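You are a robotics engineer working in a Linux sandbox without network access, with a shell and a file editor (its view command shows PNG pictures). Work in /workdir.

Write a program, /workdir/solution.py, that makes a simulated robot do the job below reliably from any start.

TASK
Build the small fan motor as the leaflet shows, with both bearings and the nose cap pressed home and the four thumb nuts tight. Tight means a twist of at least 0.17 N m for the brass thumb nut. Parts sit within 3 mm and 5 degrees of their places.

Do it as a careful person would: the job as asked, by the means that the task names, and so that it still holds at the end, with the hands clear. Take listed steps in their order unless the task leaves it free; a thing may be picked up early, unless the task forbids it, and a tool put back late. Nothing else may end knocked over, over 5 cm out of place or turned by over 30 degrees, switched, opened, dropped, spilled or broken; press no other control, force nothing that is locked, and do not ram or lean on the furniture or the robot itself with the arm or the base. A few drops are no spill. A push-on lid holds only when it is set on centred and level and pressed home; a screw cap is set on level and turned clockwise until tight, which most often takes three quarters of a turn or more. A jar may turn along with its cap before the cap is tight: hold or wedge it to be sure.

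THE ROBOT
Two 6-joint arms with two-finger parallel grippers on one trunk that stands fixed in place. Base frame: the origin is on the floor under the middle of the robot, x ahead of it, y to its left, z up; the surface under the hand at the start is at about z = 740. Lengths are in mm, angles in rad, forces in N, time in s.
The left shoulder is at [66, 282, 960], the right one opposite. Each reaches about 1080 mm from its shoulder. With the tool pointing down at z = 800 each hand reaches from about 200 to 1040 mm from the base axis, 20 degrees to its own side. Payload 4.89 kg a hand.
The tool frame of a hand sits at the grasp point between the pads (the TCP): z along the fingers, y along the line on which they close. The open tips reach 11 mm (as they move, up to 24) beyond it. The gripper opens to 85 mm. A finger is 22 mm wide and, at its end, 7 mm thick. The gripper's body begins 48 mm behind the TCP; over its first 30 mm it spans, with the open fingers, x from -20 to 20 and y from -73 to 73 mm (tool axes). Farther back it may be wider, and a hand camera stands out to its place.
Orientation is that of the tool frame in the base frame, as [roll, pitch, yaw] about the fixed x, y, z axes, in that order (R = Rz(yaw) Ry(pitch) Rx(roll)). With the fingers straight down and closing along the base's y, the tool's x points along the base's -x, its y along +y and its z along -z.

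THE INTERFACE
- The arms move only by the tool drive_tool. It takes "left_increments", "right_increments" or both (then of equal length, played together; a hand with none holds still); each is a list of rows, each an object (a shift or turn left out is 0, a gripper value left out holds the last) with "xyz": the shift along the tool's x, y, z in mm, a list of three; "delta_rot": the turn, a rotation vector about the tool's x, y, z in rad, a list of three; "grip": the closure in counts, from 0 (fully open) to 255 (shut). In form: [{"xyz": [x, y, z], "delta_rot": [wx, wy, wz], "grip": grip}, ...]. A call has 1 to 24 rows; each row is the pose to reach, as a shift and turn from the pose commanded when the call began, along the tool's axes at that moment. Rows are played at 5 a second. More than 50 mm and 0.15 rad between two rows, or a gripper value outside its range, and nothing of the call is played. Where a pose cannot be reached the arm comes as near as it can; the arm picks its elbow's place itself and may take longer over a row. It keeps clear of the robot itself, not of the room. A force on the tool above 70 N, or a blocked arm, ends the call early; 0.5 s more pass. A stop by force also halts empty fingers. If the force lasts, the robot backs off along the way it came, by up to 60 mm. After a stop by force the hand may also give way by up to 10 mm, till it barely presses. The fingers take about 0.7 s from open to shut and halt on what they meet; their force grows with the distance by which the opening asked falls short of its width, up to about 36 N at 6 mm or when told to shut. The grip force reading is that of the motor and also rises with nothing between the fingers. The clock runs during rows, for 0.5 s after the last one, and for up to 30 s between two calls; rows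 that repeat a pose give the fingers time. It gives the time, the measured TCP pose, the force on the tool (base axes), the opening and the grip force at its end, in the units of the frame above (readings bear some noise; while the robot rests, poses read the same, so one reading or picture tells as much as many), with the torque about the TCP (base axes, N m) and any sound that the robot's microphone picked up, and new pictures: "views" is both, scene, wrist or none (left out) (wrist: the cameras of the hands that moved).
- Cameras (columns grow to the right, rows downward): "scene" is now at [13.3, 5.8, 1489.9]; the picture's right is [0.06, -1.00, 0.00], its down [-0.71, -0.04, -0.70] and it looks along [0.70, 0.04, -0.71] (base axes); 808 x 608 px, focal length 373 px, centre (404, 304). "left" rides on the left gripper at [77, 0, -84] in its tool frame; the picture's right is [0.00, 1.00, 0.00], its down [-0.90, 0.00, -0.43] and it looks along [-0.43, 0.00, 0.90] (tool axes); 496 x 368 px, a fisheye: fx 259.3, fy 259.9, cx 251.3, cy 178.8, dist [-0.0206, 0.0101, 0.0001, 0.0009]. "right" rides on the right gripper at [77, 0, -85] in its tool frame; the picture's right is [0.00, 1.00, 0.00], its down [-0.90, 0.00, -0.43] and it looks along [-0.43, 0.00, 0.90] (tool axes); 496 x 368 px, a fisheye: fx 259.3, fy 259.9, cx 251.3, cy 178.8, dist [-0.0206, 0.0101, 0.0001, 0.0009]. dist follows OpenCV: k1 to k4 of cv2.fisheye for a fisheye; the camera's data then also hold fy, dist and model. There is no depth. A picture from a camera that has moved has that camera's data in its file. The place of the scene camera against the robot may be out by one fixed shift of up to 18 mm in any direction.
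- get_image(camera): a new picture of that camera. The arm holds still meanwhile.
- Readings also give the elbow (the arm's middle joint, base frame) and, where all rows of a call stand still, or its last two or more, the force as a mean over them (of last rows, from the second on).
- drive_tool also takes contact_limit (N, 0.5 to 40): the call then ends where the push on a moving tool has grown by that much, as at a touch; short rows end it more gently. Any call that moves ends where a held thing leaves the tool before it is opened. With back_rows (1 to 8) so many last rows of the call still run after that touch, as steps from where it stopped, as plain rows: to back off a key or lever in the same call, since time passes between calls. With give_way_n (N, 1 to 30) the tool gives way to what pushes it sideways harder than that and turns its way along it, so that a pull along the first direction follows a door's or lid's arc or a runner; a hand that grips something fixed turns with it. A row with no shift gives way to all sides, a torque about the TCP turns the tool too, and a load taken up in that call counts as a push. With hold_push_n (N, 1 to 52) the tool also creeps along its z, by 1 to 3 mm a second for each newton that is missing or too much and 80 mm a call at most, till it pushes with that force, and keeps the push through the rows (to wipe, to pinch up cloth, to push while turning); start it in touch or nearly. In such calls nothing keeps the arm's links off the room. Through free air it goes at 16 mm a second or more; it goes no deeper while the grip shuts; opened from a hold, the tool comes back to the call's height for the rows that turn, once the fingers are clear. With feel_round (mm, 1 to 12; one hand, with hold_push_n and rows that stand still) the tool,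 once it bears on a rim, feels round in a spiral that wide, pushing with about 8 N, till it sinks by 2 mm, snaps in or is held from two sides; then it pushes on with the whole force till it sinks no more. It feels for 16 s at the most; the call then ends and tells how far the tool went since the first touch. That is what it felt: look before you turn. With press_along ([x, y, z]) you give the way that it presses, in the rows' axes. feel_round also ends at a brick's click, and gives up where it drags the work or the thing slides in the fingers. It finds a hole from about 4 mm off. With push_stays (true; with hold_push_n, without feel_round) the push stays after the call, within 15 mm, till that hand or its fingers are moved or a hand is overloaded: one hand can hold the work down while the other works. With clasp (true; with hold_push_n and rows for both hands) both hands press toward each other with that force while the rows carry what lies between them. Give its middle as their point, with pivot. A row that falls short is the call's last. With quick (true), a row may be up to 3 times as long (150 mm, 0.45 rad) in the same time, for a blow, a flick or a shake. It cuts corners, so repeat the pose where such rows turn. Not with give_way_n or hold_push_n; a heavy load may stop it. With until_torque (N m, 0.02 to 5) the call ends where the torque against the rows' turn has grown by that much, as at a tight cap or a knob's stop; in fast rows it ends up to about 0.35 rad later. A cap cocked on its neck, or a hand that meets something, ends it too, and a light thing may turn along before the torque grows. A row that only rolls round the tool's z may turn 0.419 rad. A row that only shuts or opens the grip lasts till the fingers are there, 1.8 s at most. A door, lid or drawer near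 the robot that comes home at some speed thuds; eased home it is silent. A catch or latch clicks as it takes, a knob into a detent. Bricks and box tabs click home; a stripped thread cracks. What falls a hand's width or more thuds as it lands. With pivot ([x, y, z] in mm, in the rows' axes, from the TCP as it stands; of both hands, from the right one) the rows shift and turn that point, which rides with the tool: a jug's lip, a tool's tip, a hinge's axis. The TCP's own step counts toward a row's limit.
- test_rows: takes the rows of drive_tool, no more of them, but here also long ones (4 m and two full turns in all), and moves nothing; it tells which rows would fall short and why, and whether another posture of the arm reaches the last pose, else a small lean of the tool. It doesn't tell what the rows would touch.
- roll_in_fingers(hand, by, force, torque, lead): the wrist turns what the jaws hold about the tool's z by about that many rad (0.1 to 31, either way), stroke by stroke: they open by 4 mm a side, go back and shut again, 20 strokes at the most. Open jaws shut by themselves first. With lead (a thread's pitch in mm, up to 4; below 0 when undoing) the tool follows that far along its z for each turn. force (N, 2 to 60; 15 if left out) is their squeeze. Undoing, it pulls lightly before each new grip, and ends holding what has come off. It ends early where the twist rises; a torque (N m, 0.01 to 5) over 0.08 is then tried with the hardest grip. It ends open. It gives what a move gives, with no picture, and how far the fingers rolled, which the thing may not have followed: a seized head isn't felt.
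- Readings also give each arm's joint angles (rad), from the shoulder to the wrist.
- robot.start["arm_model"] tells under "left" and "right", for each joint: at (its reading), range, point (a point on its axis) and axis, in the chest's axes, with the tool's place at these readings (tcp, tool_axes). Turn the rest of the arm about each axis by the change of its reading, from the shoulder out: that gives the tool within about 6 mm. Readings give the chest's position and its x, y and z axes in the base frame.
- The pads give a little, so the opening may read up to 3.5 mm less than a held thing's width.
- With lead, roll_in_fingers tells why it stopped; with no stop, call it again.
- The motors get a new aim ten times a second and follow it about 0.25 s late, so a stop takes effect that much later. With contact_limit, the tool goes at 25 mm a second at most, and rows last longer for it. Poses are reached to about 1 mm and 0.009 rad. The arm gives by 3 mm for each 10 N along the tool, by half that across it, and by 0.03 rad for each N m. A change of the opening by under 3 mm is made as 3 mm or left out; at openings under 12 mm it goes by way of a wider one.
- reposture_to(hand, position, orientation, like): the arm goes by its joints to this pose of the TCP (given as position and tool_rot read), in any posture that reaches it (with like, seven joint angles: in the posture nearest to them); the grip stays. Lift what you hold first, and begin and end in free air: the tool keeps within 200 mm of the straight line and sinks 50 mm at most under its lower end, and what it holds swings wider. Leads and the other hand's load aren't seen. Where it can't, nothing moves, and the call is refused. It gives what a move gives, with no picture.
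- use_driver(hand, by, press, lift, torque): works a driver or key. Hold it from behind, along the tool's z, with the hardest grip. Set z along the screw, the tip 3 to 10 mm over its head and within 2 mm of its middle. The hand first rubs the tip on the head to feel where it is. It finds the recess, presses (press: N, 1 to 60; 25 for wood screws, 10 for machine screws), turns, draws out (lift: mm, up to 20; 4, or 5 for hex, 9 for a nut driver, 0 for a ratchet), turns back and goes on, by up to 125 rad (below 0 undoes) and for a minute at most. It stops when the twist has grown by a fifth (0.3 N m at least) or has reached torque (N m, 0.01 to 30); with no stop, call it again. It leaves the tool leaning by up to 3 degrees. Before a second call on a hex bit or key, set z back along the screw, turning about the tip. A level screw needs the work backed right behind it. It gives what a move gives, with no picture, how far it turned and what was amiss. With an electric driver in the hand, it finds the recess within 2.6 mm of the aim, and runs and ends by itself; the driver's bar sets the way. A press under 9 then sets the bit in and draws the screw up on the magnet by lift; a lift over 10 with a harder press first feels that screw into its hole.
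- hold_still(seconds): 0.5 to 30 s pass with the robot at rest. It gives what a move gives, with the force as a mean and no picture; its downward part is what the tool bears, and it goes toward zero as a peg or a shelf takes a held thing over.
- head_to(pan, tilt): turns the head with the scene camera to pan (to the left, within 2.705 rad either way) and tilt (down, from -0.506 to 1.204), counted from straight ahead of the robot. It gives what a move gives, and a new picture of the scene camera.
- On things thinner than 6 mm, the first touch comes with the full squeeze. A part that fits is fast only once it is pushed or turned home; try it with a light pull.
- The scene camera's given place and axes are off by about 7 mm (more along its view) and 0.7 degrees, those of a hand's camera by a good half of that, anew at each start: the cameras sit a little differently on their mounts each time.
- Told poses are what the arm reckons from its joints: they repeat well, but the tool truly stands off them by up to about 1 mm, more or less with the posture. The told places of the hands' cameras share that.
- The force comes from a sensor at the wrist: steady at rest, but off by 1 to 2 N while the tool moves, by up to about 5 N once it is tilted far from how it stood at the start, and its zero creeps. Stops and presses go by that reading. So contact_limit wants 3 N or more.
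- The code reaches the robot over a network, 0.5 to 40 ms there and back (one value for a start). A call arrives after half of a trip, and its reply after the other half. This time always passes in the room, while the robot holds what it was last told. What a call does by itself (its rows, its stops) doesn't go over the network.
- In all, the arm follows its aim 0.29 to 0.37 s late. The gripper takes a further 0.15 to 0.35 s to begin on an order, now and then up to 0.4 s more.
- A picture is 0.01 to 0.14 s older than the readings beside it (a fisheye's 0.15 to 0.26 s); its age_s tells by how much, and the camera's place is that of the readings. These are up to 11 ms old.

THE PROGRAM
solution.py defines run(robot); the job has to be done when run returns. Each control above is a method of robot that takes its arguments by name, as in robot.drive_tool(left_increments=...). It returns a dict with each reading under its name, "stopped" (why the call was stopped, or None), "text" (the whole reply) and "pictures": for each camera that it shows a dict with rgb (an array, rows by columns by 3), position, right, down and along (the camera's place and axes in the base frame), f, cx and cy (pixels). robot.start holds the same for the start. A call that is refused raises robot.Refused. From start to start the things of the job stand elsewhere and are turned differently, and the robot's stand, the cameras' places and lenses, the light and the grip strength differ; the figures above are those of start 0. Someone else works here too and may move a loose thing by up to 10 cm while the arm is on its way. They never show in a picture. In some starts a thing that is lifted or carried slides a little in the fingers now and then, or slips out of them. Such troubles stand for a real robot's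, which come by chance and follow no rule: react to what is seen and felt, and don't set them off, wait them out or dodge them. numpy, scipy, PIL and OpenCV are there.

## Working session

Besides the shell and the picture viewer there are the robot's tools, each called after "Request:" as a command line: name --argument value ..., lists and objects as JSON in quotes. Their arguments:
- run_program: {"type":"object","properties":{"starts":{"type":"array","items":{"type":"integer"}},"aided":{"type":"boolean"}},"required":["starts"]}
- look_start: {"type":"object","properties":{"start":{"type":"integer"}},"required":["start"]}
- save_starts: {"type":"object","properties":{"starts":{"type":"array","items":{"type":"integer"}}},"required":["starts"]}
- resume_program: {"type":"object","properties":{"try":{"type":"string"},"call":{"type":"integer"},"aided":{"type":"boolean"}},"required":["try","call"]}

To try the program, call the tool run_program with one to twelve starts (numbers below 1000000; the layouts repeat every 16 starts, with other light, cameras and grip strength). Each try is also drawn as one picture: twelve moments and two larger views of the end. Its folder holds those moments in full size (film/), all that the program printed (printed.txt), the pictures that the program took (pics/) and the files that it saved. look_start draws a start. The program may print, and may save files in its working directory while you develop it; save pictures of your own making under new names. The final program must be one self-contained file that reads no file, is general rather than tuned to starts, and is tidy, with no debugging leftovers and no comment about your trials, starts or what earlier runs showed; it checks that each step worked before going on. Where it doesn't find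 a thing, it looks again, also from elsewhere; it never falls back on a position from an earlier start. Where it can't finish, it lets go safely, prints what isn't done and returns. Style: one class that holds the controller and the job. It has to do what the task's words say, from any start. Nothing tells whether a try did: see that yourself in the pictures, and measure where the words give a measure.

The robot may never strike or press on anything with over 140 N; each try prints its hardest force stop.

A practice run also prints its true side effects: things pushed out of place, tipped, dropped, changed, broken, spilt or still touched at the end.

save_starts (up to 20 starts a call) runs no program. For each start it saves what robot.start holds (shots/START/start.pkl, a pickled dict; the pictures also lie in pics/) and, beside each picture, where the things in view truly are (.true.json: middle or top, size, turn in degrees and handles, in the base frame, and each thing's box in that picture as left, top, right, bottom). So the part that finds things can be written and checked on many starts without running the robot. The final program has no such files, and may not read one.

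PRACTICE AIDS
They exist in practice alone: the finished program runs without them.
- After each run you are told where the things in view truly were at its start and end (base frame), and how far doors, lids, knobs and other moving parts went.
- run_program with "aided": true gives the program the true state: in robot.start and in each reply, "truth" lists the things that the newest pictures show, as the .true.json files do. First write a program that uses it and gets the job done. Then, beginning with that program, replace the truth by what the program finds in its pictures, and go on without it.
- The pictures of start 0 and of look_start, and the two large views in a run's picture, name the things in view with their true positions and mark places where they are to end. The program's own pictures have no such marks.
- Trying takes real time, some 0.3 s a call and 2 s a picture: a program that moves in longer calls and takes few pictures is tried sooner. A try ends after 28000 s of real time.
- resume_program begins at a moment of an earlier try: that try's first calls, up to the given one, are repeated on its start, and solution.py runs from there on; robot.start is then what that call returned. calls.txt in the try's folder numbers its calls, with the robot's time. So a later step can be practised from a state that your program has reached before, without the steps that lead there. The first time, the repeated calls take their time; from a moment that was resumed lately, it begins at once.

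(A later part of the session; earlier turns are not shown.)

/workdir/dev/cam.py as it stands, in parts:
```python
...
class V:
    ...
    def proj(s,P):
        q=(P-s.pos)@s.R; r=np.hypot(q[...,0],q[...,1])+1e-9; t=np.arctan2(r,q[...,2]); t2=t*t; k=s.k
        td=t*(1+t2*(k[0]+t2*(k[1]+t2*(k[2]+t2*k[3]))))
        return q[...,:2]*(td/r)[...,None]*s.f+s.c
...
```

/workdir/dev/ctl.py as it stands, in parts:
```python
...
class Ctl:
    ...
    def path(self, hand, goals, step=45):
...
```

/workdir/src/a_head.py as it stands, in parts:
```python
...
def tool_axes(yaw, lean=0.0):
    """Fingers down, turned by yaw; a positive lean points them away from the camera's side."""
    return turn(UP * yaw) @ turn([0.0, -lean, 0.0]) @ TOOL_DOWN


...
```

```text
truly, at the end (base frame, mm): short spacer middle [685.0, 343.0, 763.0], turned 8.0 degrees; long spacer middle [634.0, -413.0, 754.0], turned -143.0 degrees; short spacer middle [873.0, 363.0, 763.0], turned 14.0 degrees; long spacer middle [782.0, -218.0, 766.0], turned 108.0 degrees; short spacer middle [962.0, 332.0, 751.0], turned 33.0 degrees; long spacer middle [819.0, -425.0, 754.0], turned -66.0 degrees; short spacer middle [815.0, 335.0, 763.0], turned 60.0 degrees; long spacer middle [674.0, -407.0, 766.0], turned 57.0 degrees; wound stator middle [715.0, 119.0, 770.0], turned -123.0 degrees; cage rotor middle [652.0, -30.0, 815.0], turned 81.0 degrees; motor front plate middle [681.0, -234.0, 761.0], turned -89.0 degrees; shaft collar middle [692.0, 396.0, 747.0], turned -42.0 degrees; blue fan middle [865.0, -171.0, 763.0], turned 4.0 degrees; sealed bearing middle [962.0, 105.0, 752.0], turned -157.0 degrees; sealed bearing middle [831.0, 385.0, 744.0], turned 68.0 degrees; brass thumb nut middle [954.0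, -253.0, 764.0], turned 110.0 degrees
left [-0.5  0.2  0.3 -1.6  2.   1.6] [-0.5  0.1  0.3 -1.6 -0.   1.6] [ 0.7  0.1 -0.5  5.6  2.  -5.6] [-0.4  0.3  0.2 -3.6 -0.   3.6]
right [-0.1  0.3 -0.4 -0.6  5.   5.6] [ 0.2 -0.   0.   1.6 -5.  -3.6] [-0.1  0.2  0.1  0.4  5.  -3.6] [-0.1 -1.2  0.6  1.6 -5.   5.6]
short left [704.57025981 412.72079532 904.94210771] [-0.3  0.2 -0.2  1.6 -9.   1.4]
short right [ 704.57025981 -107.27920468  904.94210771] [ 0.   0.9 -0.9  0.6  3.   5.5]
short left [814.57025981  92.72079532 904.94210771] [ 0.5  0.2 -0.2 -0.6  7.   1.7]
short left [814.57025981 252.72079532 904.94210771] [ 0.7 -0.3 -0.2 -0.4  0.  -8.5]
short right [ 814.57025981 -107.27920468  904.94210771] [-1.1  0.5  0.4 -1.6  6.   5.8]
short right [ 914.57025981 -427.27920468  904.94210771] [-0.1 -0.4  0.4 -5.5 -1.  -2.8]
17 ['blue fan', 'brass thumb nut', 'cage rotor', 'long spacer', 'motor front plate', 'sealed bearing', 'shaft collar', 'short spacer', 'wound stator']
short left [715.  119.  810.5] [ 0.4  1.2  0.3  5.6 -0.  -8.6]
short left [757.  388.  810.5] [-1.7 -0.3 -1.1 -1.6  2.   7.6]
short left [685.  343.  810.5] [ 0.2  0.8  0.3  5.6 -0.  -1.6]
short left [764.  351.  810.5] [-0.3  0.3  0.5 -0.6 -0.   7.6]
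short left [887.  290.  810.5] [ 0.4 -0.1  0.6  0.6  0.   5.6]
short left [903.  340.  810.5] [ 0.3 -0.3  0.1 -0.4 -0.   5.6]
short left [831.  385.  810.5] [ 0.   0.1  0.3  0.6 -2.  -5.6]
short left [873.  363.  810.5] [ 0.1  0.8  0.1 -6.6  0.  -5.6]
short right [ 854.  -173.   810.5] [-1.5  1.3  0.4 -0.6 -2.   5.6]
short right [724.  -75.  905.5] [ 1.  -0.1 -0.4  1.6  5.   6.6]
short right [ 681.  -234.   810.5] [ 0.6 -0.1 -0.4  1.6 -7.   6.6]
short right [ 634.  -413.   810.5] [ 0.1 -0.1  0.7  6.6 -0.  -1.6]
short right [ 746.  -362.   810.5] [-0.4  0.4 -0.4 -3.6 -0.   6.6]
short right [ 891.  -380.   810.5] [ 0.4  1.3  0.5 -0.6 -4.   6.6]
[(30, 75.2, 0.0), (60, 65.2, 0.1), (100, 51.2, 0.0), (140, 38.4, 0.1), (180, 25.2, 0.0), (200, 18.4, 0.1), (220, 11.6, 0.0), (235, 6.8, 0.1), (255, 0.0, 25.5), (0, 85.2, 0.1)]
[801.  -7. 760.] wall 310.64053559303284

start 26: the program ran to its end; ended at 203 s after 91 calls; force stops 0; side effects: none; picture: runs/005_start26/film.png
truly, at the start (base frame, mm): short spacer middle [590.0, 243.0, 763.0], turned 7.0 degrees; long spacer middle [551.0, -367.0, 766.0], turned 91.0 degrees; short spacer middle [722.0, 182.0, 763.0], turned -32.0 degrees; long spacer middle [742.0, -371.0, 766.0], turned 65.0 degrees; short spacer middle [576.0, 289.0, 746.0], turned -174.0 degrees; long spacer middle [713.0, -453.0, 766.0], turned -143.0 degrees; short spacer middle [824.0, 180.0, 763.0], turned -15.0 degrees; long spacer middle [666.0, -500.0, 766.0], turned -91.0 degrees; wound stator middle [546.0, -175.0, 770.0], turned 178.0 degrees; cage rotor middle [583.0, -69.0, 815.0], turned 119.0 degrees; motor front plate middle [570.0, -288.0, 761.0], turned 10.0 degrees; shaft collar middle [642.0, 268.0, 759.0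], turned -29.0 degrees; blue fan middle [770.0, -289.0, 763.0], turned -90.0 degrees; sealed bearing middle [541.0, 178.0, 754.0], turned 98.0 degrees; sealed bearing middle [703.0, 274.0, 754.0], turned 33.0 degrees; brass thumb nut middle [684.0, -399.0, 764.0], turned 64.0 degrees
truly, at the end (base frame, mm): short spacer middle [590.0, 243.0, 763.0], turned 7.0 degrees; long spacer middle [551.0, -367.0, 766.0], turned 91.0 degrees; short spacer middle [756.0, 142.0, 763.0], turned -27.0 degrees; long spacer middle [742.0, -371.0, 766.0], turned 65.0 degrees; short spacer middle [576.0, 289.0, 746.0], turned -174.0 degrees; long spacer middle [713.0, -453.0, 766.0], turned -143.0 degrees; short spacer middle [824.0, 180.0, 763.0], turned -15.0 degrees; long spacer middle [666.0, -500.0, 766.0], turned -91.0 degrees; wound stator middle [546.0, -175.0, 770.0], turned 178.0 degrees; cage rotor middle [583.0, -69.0, 815.0], turned 119.0 degrees; motor front plate middle [570.0, -288.0, 761.0], turned 10.0 degrees; shaft collar middle [642.0, 268.0, 759.0], turned -29.0 degrees; blue fan middle [770.0, -289.0, 763.0], turned -90.0 degrees; sealed bearing middle [541.0, 178.0, 754.0], turned 98.0 degrees; sealed bearing middle [703.0, 274.0, 754.0], turned 33.0 degrees; brass thumb nut middle [684.0, -399.0, 764.0], turned 64.0 degrees
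left [ 0.3  0.5  0.3  1.6 -0.  -3.6] [-0.8 -0.9  0.3  1.6  0.   5.6] [ 0.2 -0.1 -0.8  1.6 -0.  -3.6] [ 0.3  0.   0.1 -4.6  2.  -3.6]
right [ 0.1  0.2 -0.3 -1.6 -7.  -4.6] [-0.2 -0.1 -0.4 -0.4  2.   3.6] [-0.1 -0.2  0.6 -0.6  2.  -4.6] [-0.3 -0.1 -0.6  0.4  2.   3.6]
short right [ 593.12382761 -369.44754552  904.94210771] [-0.1 -0.3 -0.5  1.6  5.  -5.8]
short right [ 703.12382761 -529.44754552  904.94210771] [-0.2 -0.7 -0.3  5.5  2.  -4.4]
short left [703.12382761 150.55245448 904.94210771] [-0.2 -0.6 -1.  -3.6 -7.  -3.1]
short left [703.12382761 310.55245448 904.94210771] [-0.5  0.4  0.2 -1.6  2.   5.8]
16 ['blue fan', 'brass thumb nut', 'cage rotor', 'long spacer', 'motor front plate', 'sealed bearing', 'shaft collar', 'short spacer', 'wound stator']
short left [ 655.  -114.   905.5] [-0.2 -0.1  0.4 -5.6 -0.   1.6]
short left [583.  -69.  905.5] [ 0.4  0.   0.1  4.6 -0.  -7.6]
short left [613.  133.  810.5] [ 0.4  0.2 -0.2 -5.6  1.   1.6]
short left [662.  198.  810.5] [-0.3 -0.1  0.4 -3.6  3.  -6.6]
short left [714.  313.  810.5] [-0.2 -0.5 -0.7  0.4 -0.  -6.6]
short left [703.  274.  810.5] [ 0.5  0.5  0.4 -0.6  0.  -5.6]
short left [794.  227.  810.5] [-0.1 -0.1 -0.7 -0.6  0.  -5.6]
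short left [896.  135.  810.5] [-0.3  0.1 -0.4 -0.4  0.  -5.6]
short right [ 756.  -354.   810.5] [ 0.3 -0.3  0.1 -5.6 -1.  -1.6]
short right [ 684.  -399.   810.5] [0.2 0.  0.6 1.6 5.  7.6]
short right [ 814.  -326.   810.5] [-0.2  0.5 -1.2 -5.6 -2.  -1.6]
[(30, 75.2, 0.2), (60, 65.3, 0.0), (100, 52.5, 0.0), (140, 38.3, 0.1), (180, 25.1, 0.1), (200, 18.5, 0.0), (220, 11.2, 0.0), (235, 6.9, 0.1), (255, 0.0, 29.6), (0, 85.1, 0.0)]
[ 690. -109.  760.] wall 309.2985591888428

start 27: the program ran to its end; ended at 204 s after 91 calls; force stops 0; side effects: none; picture: runs/005_start27/film.png
truly, at the start (base frame, mm): short spacer middle [485.0, 300.0, 763.0], turned -90.0 degrees; long spacer middle [515.0, -274.0, 766.0], turned -118.0 degrees; short spacer middle [665.0, 414.0, 763.0], turned -64.0 degrees; long spacer middle [643.0, -272.0, 766.0], turned -177.0 degrees; short spacer middle [490.0, 418.0, 763.0], turned 126.0 degrees; long spacer middle [524.0, -389.0, 754.0], turned -111.0 degrees; short spacer middle [733.0, 344.0, 763.0], turned -67.0 degrees; long spacer middle [537.0, -351.0, 766.0], turned 35.0 degrees; wound stator middle [459.0, 66.0, 770.0], turned 104.0 degrees; cage rotor middle [643.0, 166.0, 815.0], turned -83.0 degrees; motor front plate middle [477.0, -145.0, 761.0], turned 176.0 degrees; shaft collar middle [738.0, 390.0, 759.0], turned 75.0 degrees; blue fan middle [670.0, -139.0, 763.0], turned -90.0 degrees; sealed bearing middle [665.0, 285.0, 756.0], turned -74.0 degrees; sealed bearing middle [592.0, 352.0, 756.0], turned -31.0 degrees; brass thumb nut middle [817.0, -135.0, 750.0], turned 77.0 degrees
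truly, at the end (base frame, mm): short spacer middle [485.0, 300.0, 763.0], turned -90.0 degrees; long spacer middle [515.0, -274.0, 766.0], turned -118.0 degrees; short spacer middle [665.0, 414.0, 763.0], turned -64.0 degrees; long spacer middle [643.0, -272.0, 766.0], turned -177.0 degrees; short spacer middle [490.0, 418.0, 763.0], turned 126.0 degrees; long spacer middle [524.0, -389.0, 754.0], turned -111.0 degrees; short spacer middle [733.0, 344.0, 763.0], turned -67.0 degrees; long spacer middle [537.0, -351.0, 766.0], turned 35.0 degrees; wound stator middle [459.0, 66.0, 770.0], turned 104.0 degrees; cage rotor middle [643.0, 166.0, 815.0], turned -83.0 degrees; motor front plate middle [477.0, -145.0, 761.0], turned 176.0 degrees; shaft collar middle [738.0, 390.0, 759.0], turned 75.0 degrees; blue fan middle [670.0, -139.0, 763.0], turned -90.0 degrees; sealed bearing middle [665.0, 285.0, 756.0], turned -74.0 degrees; sealed bearing middle [592.0, 352.0, 756.0], turned -31.0 degrees; brass thumb nut middle [817.0, -135.0, 750.0], turned 77.0 degrees
left [-0.1  0.1  0.5 -0.4  4.  -1.6] [ 0.4  0.3 -0.6  1.6 -5.  -1.6] [-0.3  0.1  0.6 -0.6 -0.   5.6] [ 0.5  0.2 -0.2 -0.4  0.  -4.6]
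right [ 0.2  0.4  0.6  0.4 -0.  -5.6] [ 0.2 -0.9 -0.3  0.6  0.   5.6] [ 0.1  0.1 -0.4  0.6 -0.  -5.6] [0.2 0.2 0.6 0.6 0.  5.6]
short left [520.63244289 125.83768142 904.94210771] [-0.8  0.2 -0.3  1.6  7.  -5.8]
short left [630.63244289 125.83768142 904.94210771] [ 0.4 -0.   0.4  1.6 -2.  -5.8]
short right [ 630.63244289 -234.16231858  904.94210771] [-1.1 -0.2 -0.4 -5.5 -2.   6.4]
short left [630.63244289 445.83768142 904.94210771] [-0.6 -0.2  0.1  1.6  7.   3.3]
short left [730.63244289 285.83768142 904.94210771] [-0.6  0.2  0.8 -0.6 -4.  -5.5]
16 ['blue fan', 'brass thumb nut', 'cage rotor', 'long spacer', 'motor front plate', 'sealed bearing', 'shaft collar', 'short spacer', 'wound stator']
short left [592.  352.  810.5] [ 0.2  0.2 -0.4  0.4  2.  -7.6]
short left [810.  435.  810.5] [-0.1  0.   0.3 -6.6 -2.   1.6]
short left [738.  390.  810.5] [ 0.   0.6  1.   1.6 -0.  -6.6]
short left [737.  330.  810.5] [-0.3 -0.3 -0.7 -1.6 -3.  -6.6]
short left [715.  211.  905.5] [-0.2 -0.2  0.7 -1.6 -3.  -5.6]
short left [643.  166.  905.5] [ 0.3  0.1  0.4  5.6  3.  -5.6]
short right [ 515.  -274.   810.5] [ 0.  -0.2  0.1  5.6 -4.   1.6]
short right [ 609.  -396.   810.5] [-0.3  0.1  0.1 -1.6  2.  -7.6]
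short right [ 596.  -344.   810.5] [ 0.2  0.7  0.  -5.6 -0.   1.6]
short right [ 889.  -180.   850.5] [-0.1 -0.8 -0.3 -1.6  5.  -5.6]
short right [ 817.  -135.   850.5] [ 0.2 -0.1  0.3  0.4 -4.  -5.6]
short right [742.  -94.  905.5] [-0.1  0.3  0.  -8.6  4.   3.6]
[(30, 75.1, 0.0), (60, 65.3, 0.2), (100, 52.3, 0.1), (140, 38.4, 0.1), (180, 25.2, 0.1), (200, 18.5, 0.0), (220, 11.3, 0.1), (235, 6.7, 0.0), (255, 0.0, 25.2), (0, 84.7, 0.1)]
[617.  26. 760.] wall 303.50593519210815

start 28: the program ran to its end; ended at 209 s after 94 calls; force stops 0; side effects: none; picture: runs/005_start28/film.png
truly, at the start (base frame, mm): short spacer middle [678.0, 398.0, 763.0], turned 109.0 degrees; long spacer middle [650.0, -275.0, 766.0], turned 167.0 degrees; short spacer middle [691.0, 450.0, 751.0], turned 123.0 degrees; long spacer middle [660.0, -202.0, 766.0], turned 71.0 degrees; short spacer middle [685.0, 365.0, 763.0], turned -90.0 degrees; long spacer middle [774.0, -380.0, 754.0], turned -102.0 degrees; short spacer middle [919.0, 360.0, 763.0], turned -21.0 degrees; long spacer middle [672.0, -378.0, 746.0], turned 0.0 degrees; wound stator middle [689.0, 201.0, 770.0], turned 65.0 degrees; cage rotor middle [847.0, 216.0, 815.0], turned -62.0 degrees; motor front plate middle [736.0, -156.0, 761.0], turned 82.0 degrees; shaft collar middle [711.0, 396.0, 759.0], turned -176.0 degrees; blue fan middle [870.0, -139.0, 763.0], turned -90.0 degrees; sealed bearing middle [921.0, 241.0, 756.0], turned -121.0 degrees; sealed bearing middle [867.0, 354.0, 756.0], turned 86.0 degrees; brass thumb nut middle [810.0, -240.0, 764.0], turned -90.0 degrees
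truly, at the end (base frame, mm): short spacer middle [678.0, 398.0, 763.0], turned 109.0 degrees; long spacer middle [650.0, -275.0, 766.0], turned 167.0 degrees; short spacer middle [691.0, 450.0, 751.0], turned 123.0 degrees; long spacer middle [660.0, -202.0, 766.0], turned 71.0 degrees; short spacer middle [685.0, 365.0, 763.0], turned -90.0 degrees; long spacer middle [774.0, -380.0, 754.0], turned -102.0 degrees; short spacer middle [919.0, 360.0, 763.0], turned -21.0 degrees; long spacer middle [672.0, -378.0, 746.0], turned 0.0 degrees; wound stator middle [689.0, 201.0, 770.0], turned 65.0 degrees; cage rotor middle [847.0, 216.0, 815.0], turned -62.0 degrees; motor front plate middle [736.0, -156.0, 761.0], turned 82.0 degrees; shaft collar middle [711.0, 396.0, 759.0], turned -176.0 degrees; blue fan middle [870.0, -139.0, 763.0], turned -90.0 degrees; sealed bearing middle [921.0, 241.0, 756.0], turned -121.0 degrees; sealed bearing middle [867.0, 354.0, 756.0], turned 86.0 degrees; brass thumb nut middle [810.0, -240.0, 764.0], turned -90.0 degrees
left [-0.2  0.4  0.3  3.6  1.   0.4] [ 0.4  0.5  0.4  3.6  1.  -1.6] [-0.2 -0.2 -0.1 -5.6  2.   0.6] [-0.2 -0.3 -0.2 -5.6  2.   0.6]
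right [-0.6  0.5  0.8  1.6 -1.   1.6] [ 0.5 -0.5 -0.2 -6.6 -4.   1.6] [ 0.5  0.8  0.   3.6 -4.   1.6] [-0.3 -0.4 -0.2  3.6  7.   1.6]
short left [693.91112117 442.94837321 904.94210771] [0.3 0.6 0.3 5.5 0.  0.8]
short left [693.91112117 282.94837321 904.94210771] [ 0.1  0.1  0.8 -5.5  2.   0.2]
short left [803.91112117 282.94837321 904.94210771] [ 1.   0.3  0.4  3.5 -9.  -7.1]
short right [ 803.91112117 -237.05162679  904.94210771] [-0.8 -0.1  0.1 -0.6 -0.   5.7]
short left [929.16616556 122.94837321 927.95558011] [ 0.5  0.1  1.  -5.5  3.   0.8]
17 ['blue fan', 'brass thumb nut', 'cage rotor', 'long spacer', 'motor front plate', 'sealed bearing', 'shaft collar', 'short spacer', 'wound stator']
short left [761.  246.  905.5] [-0.2  0.5 -1.5  5.6  5.   3.6]
short left [689.  201.  810.5] [ 0.3  0.5  0.5 -1.6 -1.  -6.6]
short left [750.  353.  810.5] [-0.6 -0.3  0.   1.6  5.  -6.6]
short left [939.  309.  905.5] [ 0.  -0.7 -0.5  1.6 -2.   6.6]
short left [1014.53236713  286.          932.02912258] [ 0.1 -0.8 -0.5  5.3  3.   2.2]
short left [919.  171.  905.5] [-0.1 -0.1 -0.1  5.6 -3.  -1.6]
short left [847.  216.  905.5] [-0.2 -0.3 -0.1 -3.6 -0.   6.6]
short right [ 660.  -202.   810.5] [-0.3  0.2  0.3  3.6 -5.   6.6]
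short right [ 722.  -230.   810.5] [-0.6 -0.5 -0.4 -5.6  0.  -1.6]
short right [ 794.  -274.   810.5] [-0.5  0.6 -0.3 -1.6 -2.   8.6]
short right [ 882.  -285.   810.5] [ 0.7 -0.4  0.1  2.6  2.   5.6]
short right [ 810.  -240.   810.5] [-0.2  0.6 -0.3 -5.6  2.  -3.6]
[(30, 75.2, 0.0), (60, 65.3, 0.0), (100, 52.5, 0.0), (140, 38.4, 0.1), (180, 25.3, 0.0), (200, 18.2, 0.1), (220, 11.2, 0.1), (235, 6.7, 0.1), (255, 0.0, 36.2), (0, 85.1, 0.0)]
[790.  23. 760.] wall 320.68997526168823

start 29: the program ran to its end; ended at 201 s after 91 calls; force stops 0; side effects: none; picture: runs/005_start29/film.png
truly, at the start (base frame, mm): short spacer middle [535.0, 250.0, 763.0], turned -90.0 degrees; long spacer middle [593.0, -246.0, 766.0], turned -104.0 degrees; short spacer middle [761.0, 278.0, 763.0], turned -99.0 degrees; long spacer middle [528.0, -312.0, 766.0], turned -122.0 degrees; short spacer middle [516.0, 400.0, 751.0], turned 163.0 degrees; long spacer middle [694.0, -354.0, 766.0], turned 179.0 degrees; short spacer middle [771.0, 354.0, 763.0], turned 137.0 degrees; long spacer middle [698.0, -398.0, 766.0], turned 100.0 degrees; wound stator middle [506.0, 49.0, 770.0], turned 166.0 degrees; cage rotor middle [689.0, 103.0, 815.0], turned -123.0 degrees; motor front plate middle [819.0, -397.0, 758.0], turned -82.0 degrees; shaft collar middle [609.0, 383.0, 747.0], turned 149.0 degrees; blue fan middle [720.0, -188.0, 763.0], turned -90.0 degrees; sealed bearing middle [797.0, 131.0, 756.0], turned 103.0 degrees; sealed bearing middle [666.0, 254.0, 756.0], turned -97.0 degrees; brass thumb nut middle [790.0, -53.0, 764.0], turned 115.0 degrees
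truly, at the end (base frame, mm): short spacer middle [535.0, 250.0, 763.0], turned -90.0 degrees; long spacer middle [593.0, -246.0, 766.0], turned -104.0 degrees; short spacer middle [761.0, 278.0, 763.0], turned -99.0 degrees; long spacer middle [528.0, -312.0, 766.0], turned -122.0 degrees; short spacer middle [516.0, 400.0, 751.0], turned 163.0 degrees; long spacer middle [694.0, -354.0, 766.0], turned 179.0 degrees; short spacer middle [771.0, 354.0, 763.0], turned 137.0 degrees; long spacer middle [698.0, -398.0, 766.0], turned 100.0 degrees; wound stator middle [506.0, 49.0, 770.0], turned 166.0 degrees; cage rotor middle [689.0, 103.0, 815.0], turned -123.0 degrees; motor front plate middle [819.0, -397.0, 758.0], turned -82.0 degrees; shaft collar middle [609.0, 383.0, 747.0], turned 149.0 degrees; blue fan middle [720.0, -188.0, 763.0], turned -90.0 degrees; sealed bearing middle [797.0, 131.0, 756.0], turned 103.0 degrees; sealed bearing middle [666.0, 254.0, 756.0], turned -97.0 degrees; brass thumb nut middle [790.0, -53.0, 764.0], turned 115.0 degrees
left [-0.   0.1  0.4  5.6  0.   1.6] [ 0.1  0.2 -0.7 -3.6 -0.   1.6] [ 0.1 -0.1  0.5 -1.6 -0.   1.6] [-0.1 -0.1 -0.5 -1.6 -0.   1.6]
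right [-0.2  0.  -0.1 -0.6 -2.   1.6] [-0.2 -0.1 -0.1 -0.6 -2.   1.6] [-0.2 -0.1 -0.1 -0.6 -2.   1.6] [ 0.7 -0.3 -0.2 -0.6  7.   1.6]
short right [ 557.65532779 -287.11041787  904.94210771] [-0.3  0.2 -0.  -5.5  7.   2.4]
16 ['blue fan', 'brass thumb nut', 'cage rotor', 'long spacer', 'motor front plate', 'sealed bearing', 'shaft collar', 'short spacer', 'wound stator']
short left [607.  295.  810.5] [-0.5 -0.3 -0.1 -5.6 -0.   6.6]
short left [588.  355.  810.5] [ 0.4  0.2  0.3 -4.6  7.  -1.6]
short left [516.  400.  810.5] [ 0.  -0.4 -0.8  3.6 -2.   6.6]
short left [666.  254.  810.5] [-0.3 -0.2  0.6  5.6  4.   4.6]
short left [843.  399.  810.5] [-0.2  0.2 -0.2 -5.6  0.  -3.6]
short left [843.  309.  810.5] [-0.1 -0.3 -0.8  3.6  0.   6.6]
short left [761.  278.  810.5] [-0.4  0.3  0.6  5.6 -2.  -1.6]
short left [797.  131.  905.5] [-0.2 -0.5  0.8  6.6 -0.  -0.4]
short right [ 600.  -267.   810.5] [ 0.  -0.6  0.6  1.6  4.   6.6]
short right [ 770.  -353.   810.5] [ 0.5  0.8 -0.4  0.4  2.   6.6]
short right [ 891.  -352.   850.5] [0.7 1.1 0.4 0.6 2.  6.6]
short right [ 720.  -188.   810.5] [-0.4  0.5 -0.7 -0.4 -0.   6.6]
[(30, 75.2, 0.1), (60, 65.3, 0.0), (100, 52.5, 0.1), (140, 38.3, 0.1), (180, 25.1, 0.1), (200, 18.5, 0.2), (220, 11.2, 0.1), (235, 6.9, 0.0), (255, 0.0, 27.8), (0, 84.8, 0.1)]
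[654. -27. 760.] wall 294.8698799610138

start 30: the program ran to its end; ended at 215 s after 94 calls; force stops 0; side effects: none; picture: runs/005_start30/film.png
truly, at the start (base frame, mm): short spacer middle [963.0, 384.0, 751.0], turned 62.0 degrees; long spacer middle [665.0, -270.0, 766.0], turned -36.0 degrees; short spacer middle [875.0, 440.0, 751.0], turned 53.0 degrees; long spacer middle [954.0, -244.0, 766.0], turned 128.0 degrees; short spacer middle [687.0, 455.0, 751.0], turned 7.0 degrees; long spacer middle [759.0, -308.0, 766.0], turned -65.0 degrees; short spacer middle [725.0, 342.0, 763.0], turned 1.0 degrees; long spacer middle [671.0, -394.0, 754.0], turned -178.0 degrees; wound stator middle [804.0, 211.0, 770.0], turned -98.0 degrees; cage rotor middle [700.0, -10.0, 815.0], turned -120.0 degrees; motor front plate middle [712.0, -149.0, 761.0], turned 43.0 degrees; shaft collar middle [762.0, 360.0, 759.0], turned -42.0 degrees; blue fan middle [889.0, -137.0, 763.0], turned 0.0 degrees; sealed bearing middle [646.0, 335.0, 756.0], turned -98.0 degrees; sealed bearing middle [822.0, 461.0, 744.0], turned 23.0 degrees; brass thumb nut middle [638.0, -48.0, 752.0], turned 82.0 degrees
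truly, at the end (base frame, mm): short spacer middle [963.0, 384.0, 751.0], turned 62.0 degrees; long spacer middle [665.0, -270.0, 766.0], turned -36.0 degrees; short spacer middle [875.0, 440.0, 751.0], turned 53.0 degrees; long spacer middle [954.0, -244.0, 766.0], turned 129.0 degrees; short spacer middle [687.0, 455.0, 751.0], turned 7.0 degrees; long spacer middle [759.0, -308.0, 766.0], turned -65.0 degrees; short spacer middle [725.0, 342.0, 763.0], turned 1.0 degrees; long spacer middle [671.0, -394.0, 754.0], turned -178.0 degrees; wound stator middle [804.0, 211.0, 770.0], turned -98.0 degrees; cage rotor middle [700.0, -10.0, 815.0], turned -120.0 degrees; motor front plate middle [712.0, -149.0, 761.0], turned 42.0 degrees; shaft collar middle [772.0, 282.0, 759.0], turned -38.0 degrees; blue fan middle [889.0, -137.0, 763.0], turned 0.0 degrees; sealed bearing middle [646.0, 335.0, 756.0], turned -98.0 degrees; sealed bearing middle [822.0, 461.0, 744.0], turned 23.0 degrees; brass thumb nut middle [638.0, -48.0, 752.0], turned 82.0 degrees
left [-0.4  0.3  0.5 -3.6 -2.   0.4] [-0.4  0.3  0.5  5.6 -0.  -0.6] [ 0.9 -0.7 -0.5 -3.6  7.   0.4] [-0.3 -0.3 -0.3  0.4 -3.   1.6]
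right [ 0.1 -0.2 -0.8 -7.6 -4.  -1.6] [ 0.1 -0.3  0.2  1.6  7.  -1.6] [ 0.  -0.2  0.4  1.6 -2.   8.6] [ 0.   0.7 -0.5  1.6 -1.  -1.6]
short right [ 693.37399394 -210.36764164  904.94210771] [-0.8  0.1  0.3  1.6 -0.  -5.8]
short right [ 803.37399394 -370.36764164  904.94210771] [-0.2 -0.3 -0.9  3.6  2.  -5.1]
short left [803.37399394 469.63235836 904.94210771] [ 0.   0.4  1.   0.6  7.  -0.7]
short left [928.62903832 149.63235836 927.95558011] [ 0.4  0.4  0.2 -5.5  7.   0.8]
17 ['blue fan', 'brass thumb nut', 'cage rotor', 'long spacer', 'motor front plate', 'sealed bearing', 'shaft collar', 'short spacer', 'wound stator']
short left [718.  380.  810.5] [-0.3  2.3 -0.6  3.6  5.   6.6]
short left [797.  387.  810.5] [ 0.   1.2  0.1 -0.6 -2.   5.6]
short left [759.  500.  810.5] [-0.3 -0.1 -0.4  0.6  2.   5.6]
short left [894.  506.  810.5] [ 1.   0.3 -1.1  0.6  2.   5.6]
short left [947.  485.  810.5] [-0.1  0.7  0.8 -0.4 -2.   5.6]
short left [1064.08901451  429.          892.40456598] [0.1 0.7 0.4 5.  0.  6. ]
short right [710.   -3.  905.5] [-0.2  0.   0.3  1.6  0.   6.6]
short right [ 784.  -194.   810.5] [ 0.6 -0.2  0.1 -5.6 -7.  -0.6]
short right [ 737.  -225.   810.5] [ 0.2  0.1 -0.1 -1.6  2.   8.6]
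short right [ 665.  -270.   810.5] [ 0.5  0.3 -0.7 -1.6 -7.  -1.6]
short right [ 905.  -432.   810.5] [-0.4  0.4  0.2  5.6  0.   6.6]
short right [1055.08901451 -289.          892.40456598] [ 0.1 -0.4  0.2  1.4 -7.   2.3]
short right [990.08901451 -92.         852.40456598] [ 0.8 -0.6  0.2 -3.3  7.   2. ]
short right [ 972.7628952  -182.          822.95558011] [-0.8  0.2 -0.7  3.5 -6.  -3. ]
[(30, 75.2, 0.0), (60, 65.2, 0.1), (100, 52.4, 0.1), (140, 38.3, 0.2), (180, 25.2, 0.0), (200, 18.4, 0.0), (220, 11.2, 0.0), (235, 6.8, 0.1), (255, 0.0, 24.3), (0, 85.1, 0.0)]
[790.  50. 760.] wall 304.09074091911316

start 31: the program ran to its end; ended at 216 s after 94 calls; force stops 0; side effects: none; picture: runs/005_start31/film.png
truly, at the start (base frame, mm): short spacer middle [621.0, 306.0, 751.0], turned -115.0 degrees; long spacer middle [749.0, -376.0, 766.0], turned -139.0 degrees; short spacer middle [756.0, 266.0, 763.0], turned 139.0 degrees; long spacer middle [584.0, -383.0, 754.0], turned 46.0 degrees; short spacer middle [632.0, 247.0, 763.0], turned -4.0 degrees; long spacer middle [701.0, -528.0, 754.0], turned 96.0 degrees; short spacer middle [811.0, 187.0, 763.0], turned -44.0 degrees; long spacer middle [766.0, -527.0, 754.0], turned -115.0 degrees; wound stator middle [626.0, -171.0, 770.0], turned 125.0 degrees; cage rotor middle [717.0, 17.0, 815.0], turned -86.0 degrees; motor front plate middle [670.0, -280.0, 761.0], turned -90.0 degrees; shaft collar middle [878.0, 268.0, 759.0], turned 42.0 degrees; blue fan middle [820.0, -288.0, 763.0], turned -90.0 degrees; sealed bearing middle [899.0, 11.0, 756.0], turned -51.0 degrees; sealed bearing middle [799.0, 255.0, 756.0], turned 129.0 degrees; brass thumb nut middle [637.0, -426.0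, 764.0], turned -60.0 degrees
truly, at the end (base frame, mm): short spacer middle [621.0, 306.0, 751.0], turned -115.0 degrees; long spacer middle [749.0, -376.0, 766.0], turned -139.0 degrees; short spacer middle [756.0, 266.0, 763.0], turned 139.0 degrees; long spacer middle [584.0, -383.0, 754.0], turned 46.0 degrees; short spacer middle [632.0, 247.0, 763.0], turned -4.0 degrees; long spacer middle [701.0, -528.0, 754.0], turned 96.0 degrees; short spacer middle [811.0, 187.0, 763.0], turned -44.0 degrees; long spacer middle [766.0, -527.0, 754.0], turned -115.0 degrees; wound stator middle [626.0, -171.0, 770.0], turned 125.0 degrees; cage rotor middle [717.0, 17.0, 815.0], turned -86.0 degrees; motor front plate middle [670.0, -280.0, 761.0], turned -90.0 degrees; shaft collar middle [878.0, 268.0, 759.0], turned 42.0 degrees; blue fan middle [820.0, -288.0, 763.0], turned -90.0 degrees; sealed bearing middle [899.0, 11.0, 756.0], turned -51.0 degrees; sealed bearing middle [799.0, 255.0, 756.0], turned 129.0 degrees; brass thumb nut middle [637.0, -426.0, 764.0], turned -60.0 degrees
left [-0.1  0.3 -0.1 -1.6 -2.   1.6] [-0.3 -0.3 -0.4  0.6  5.  -3.6] [ 0.8 -0.5  0.8  0.6  4.  -3.6] [-0.1 -0.6 -0.1 -1.6 -5.   5.6]
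right [ 0.2 -0.6 -0.2  1.6  3.   6.6] [ 0.2 -0.6 -0.3  1.6  3.  -1.6] [ 0.1  0.4 -0.1 -8.6 -5.  -1.6] [ 0.3  0.5  0.1  1.6  2.  -1.6]
short right [ 624.27600332 -224.4497051   904.94210771] [ 0.3  0.8 -1.  -5.5 -3.  -2.8]
short left [624.27600332 -24.4497051  904.94210771] [ 0.1 -0.1 -0.1 -0.6  7.  -1.5]
short right [ 624.27600332 -544.4497051   904.94210771] [ 0.1 -0.7 -0.5  7.5  4.  -1.6]
short left [734.27600332 135.5502949  904.94210771] [-1.  -0.2  0.2  0.6 -2.   6.5]
short right [ 734.27600332 -384.4497051   904.94210771] [-0.4  0.1  0.2 -1.6 -3.   6.8]
short left [859.53104771 -24.4497051  927.95558011] [ 1.  -0.2 -0.1 -1.6  5.   8.4]
17 ['blue fan', 'brass thumb nut', 'cage rotor', 'long spacer', 'motor front plate', 'sealed bearing', 'shaft collar', 'short spacer', 'wound stator']
short left [789.   62.  905.5] [-0.2  1.2 -3.8  7.6  4.  -3.6]
short left [789.  -28.  905.5] [ 0.8 -0.4  0.2 -1.6  5.   5.6]
short left [704.  202.  810.5] [ 0.1 -0.2  0.   2.6  1.   5.6]
short left [871.  300.  810.5] [ 0.3 -0.5  0.6  1.6 -2.  -7.6]
short left [871.  210.  810.5] [ 0.2 -0.5 -0.1 -5.6 -0.   1.6]
short left [950.  313.  850.5] [-0.2  0.1  0.2 -5.6 -2.  -0.4]
short left [883.  142.  810.5] [-1.1  0.   0.2 -2.6  0.  -6.6]
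short right [ 698.  -126.   905.5] [-0.3  0.   2.   1.6 -7.  -0.6]
short right [ 656.  -338.   810.5] [-0.1 -0.6  0.1 -5.6 -0.   1.6]
short right [ 584.  -383.   810.5] [-0.3  0.  -0.3  1.6  1.  -7.6]
short right [ 769.  -420.   810.5] [ 0.3 -0.3 -0.6  5.6  3.  -0.4]
short right [ 838.  -482.   810.5] [ 0.  -0.7 -0.1  5.6  2.   0.6]
short right [ 892.  -333.   810.5] [ 0.3  0.3 -0.4  8.6  2.  -1.6]
short right [ 820.  -288.   810.5] [-0.5 -0.7  0.  -5.6 -4.   5.6]
[(30, 75.2, 0.1), (60, 65.1, 0.1), (100, 52.5, 0.0), (140, 38.4, 0.1), (180, 25.2, 0.0), (200, 18.5, 0.1), (220, 11.1, 0.0), (235, 6.3, 0.0), (255, 0.0, 33.8), (0, 85.3, 0.0)]
[ 721. -124.  760.] wall 302.44932222366333
```

```bash
cd /workdir; du -sh runs; df -h . | tail -1
```

```text
996M	runs
/dev/vda        252G  2.4G   79G   3% /
```

```bash
cd /workdir
python3 - <<'E'
import sys; sys.path.insert(0,'dev')
from cam import *
import glob
rows=[]
for f in sorted(glob.glob('runs/005_*/data.pkl')):
    d=pickle.load(open(f,'rb')); L=[l for l in d['log'] if l['tag']=='close']
    for i in range(0,len(L),3):
        t=L[i]['thing']
        if t['tilt']>5 and not ('bearing' in t['name'] and f[14:16] in('16','19','23','24')):
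            row=[]
            for l in L[i:i+3]:
                v=V(list(l['pics'].values())[0]); u=v.proj(np.array(t['centre'])); h=40
                if 'plate' in t['name']: h=90
                row.append(cv2.resize(cv2.getRectSubPix(v.rgb,(2*h,2*h),tuple(map(float,u))),(240,240),interpolation=cv2.INTER_CUBIC)[...,::-1].copy())
            cv2.putText(row[0],f"{f[14:16]} {t['name'][:12]} {t['tilt']}",(3,14),0,0.5,(0,255,255),1)
            rows.append(np.hstack(row))
if len(rows)%2: rows.append(rows[0]*0)
cv2.imwrite('m0.png',np.vstack([np.hstack(rows[i:i+2]) for i in range(0,len(rows),2)]))
E
```

```text
(no output)
```

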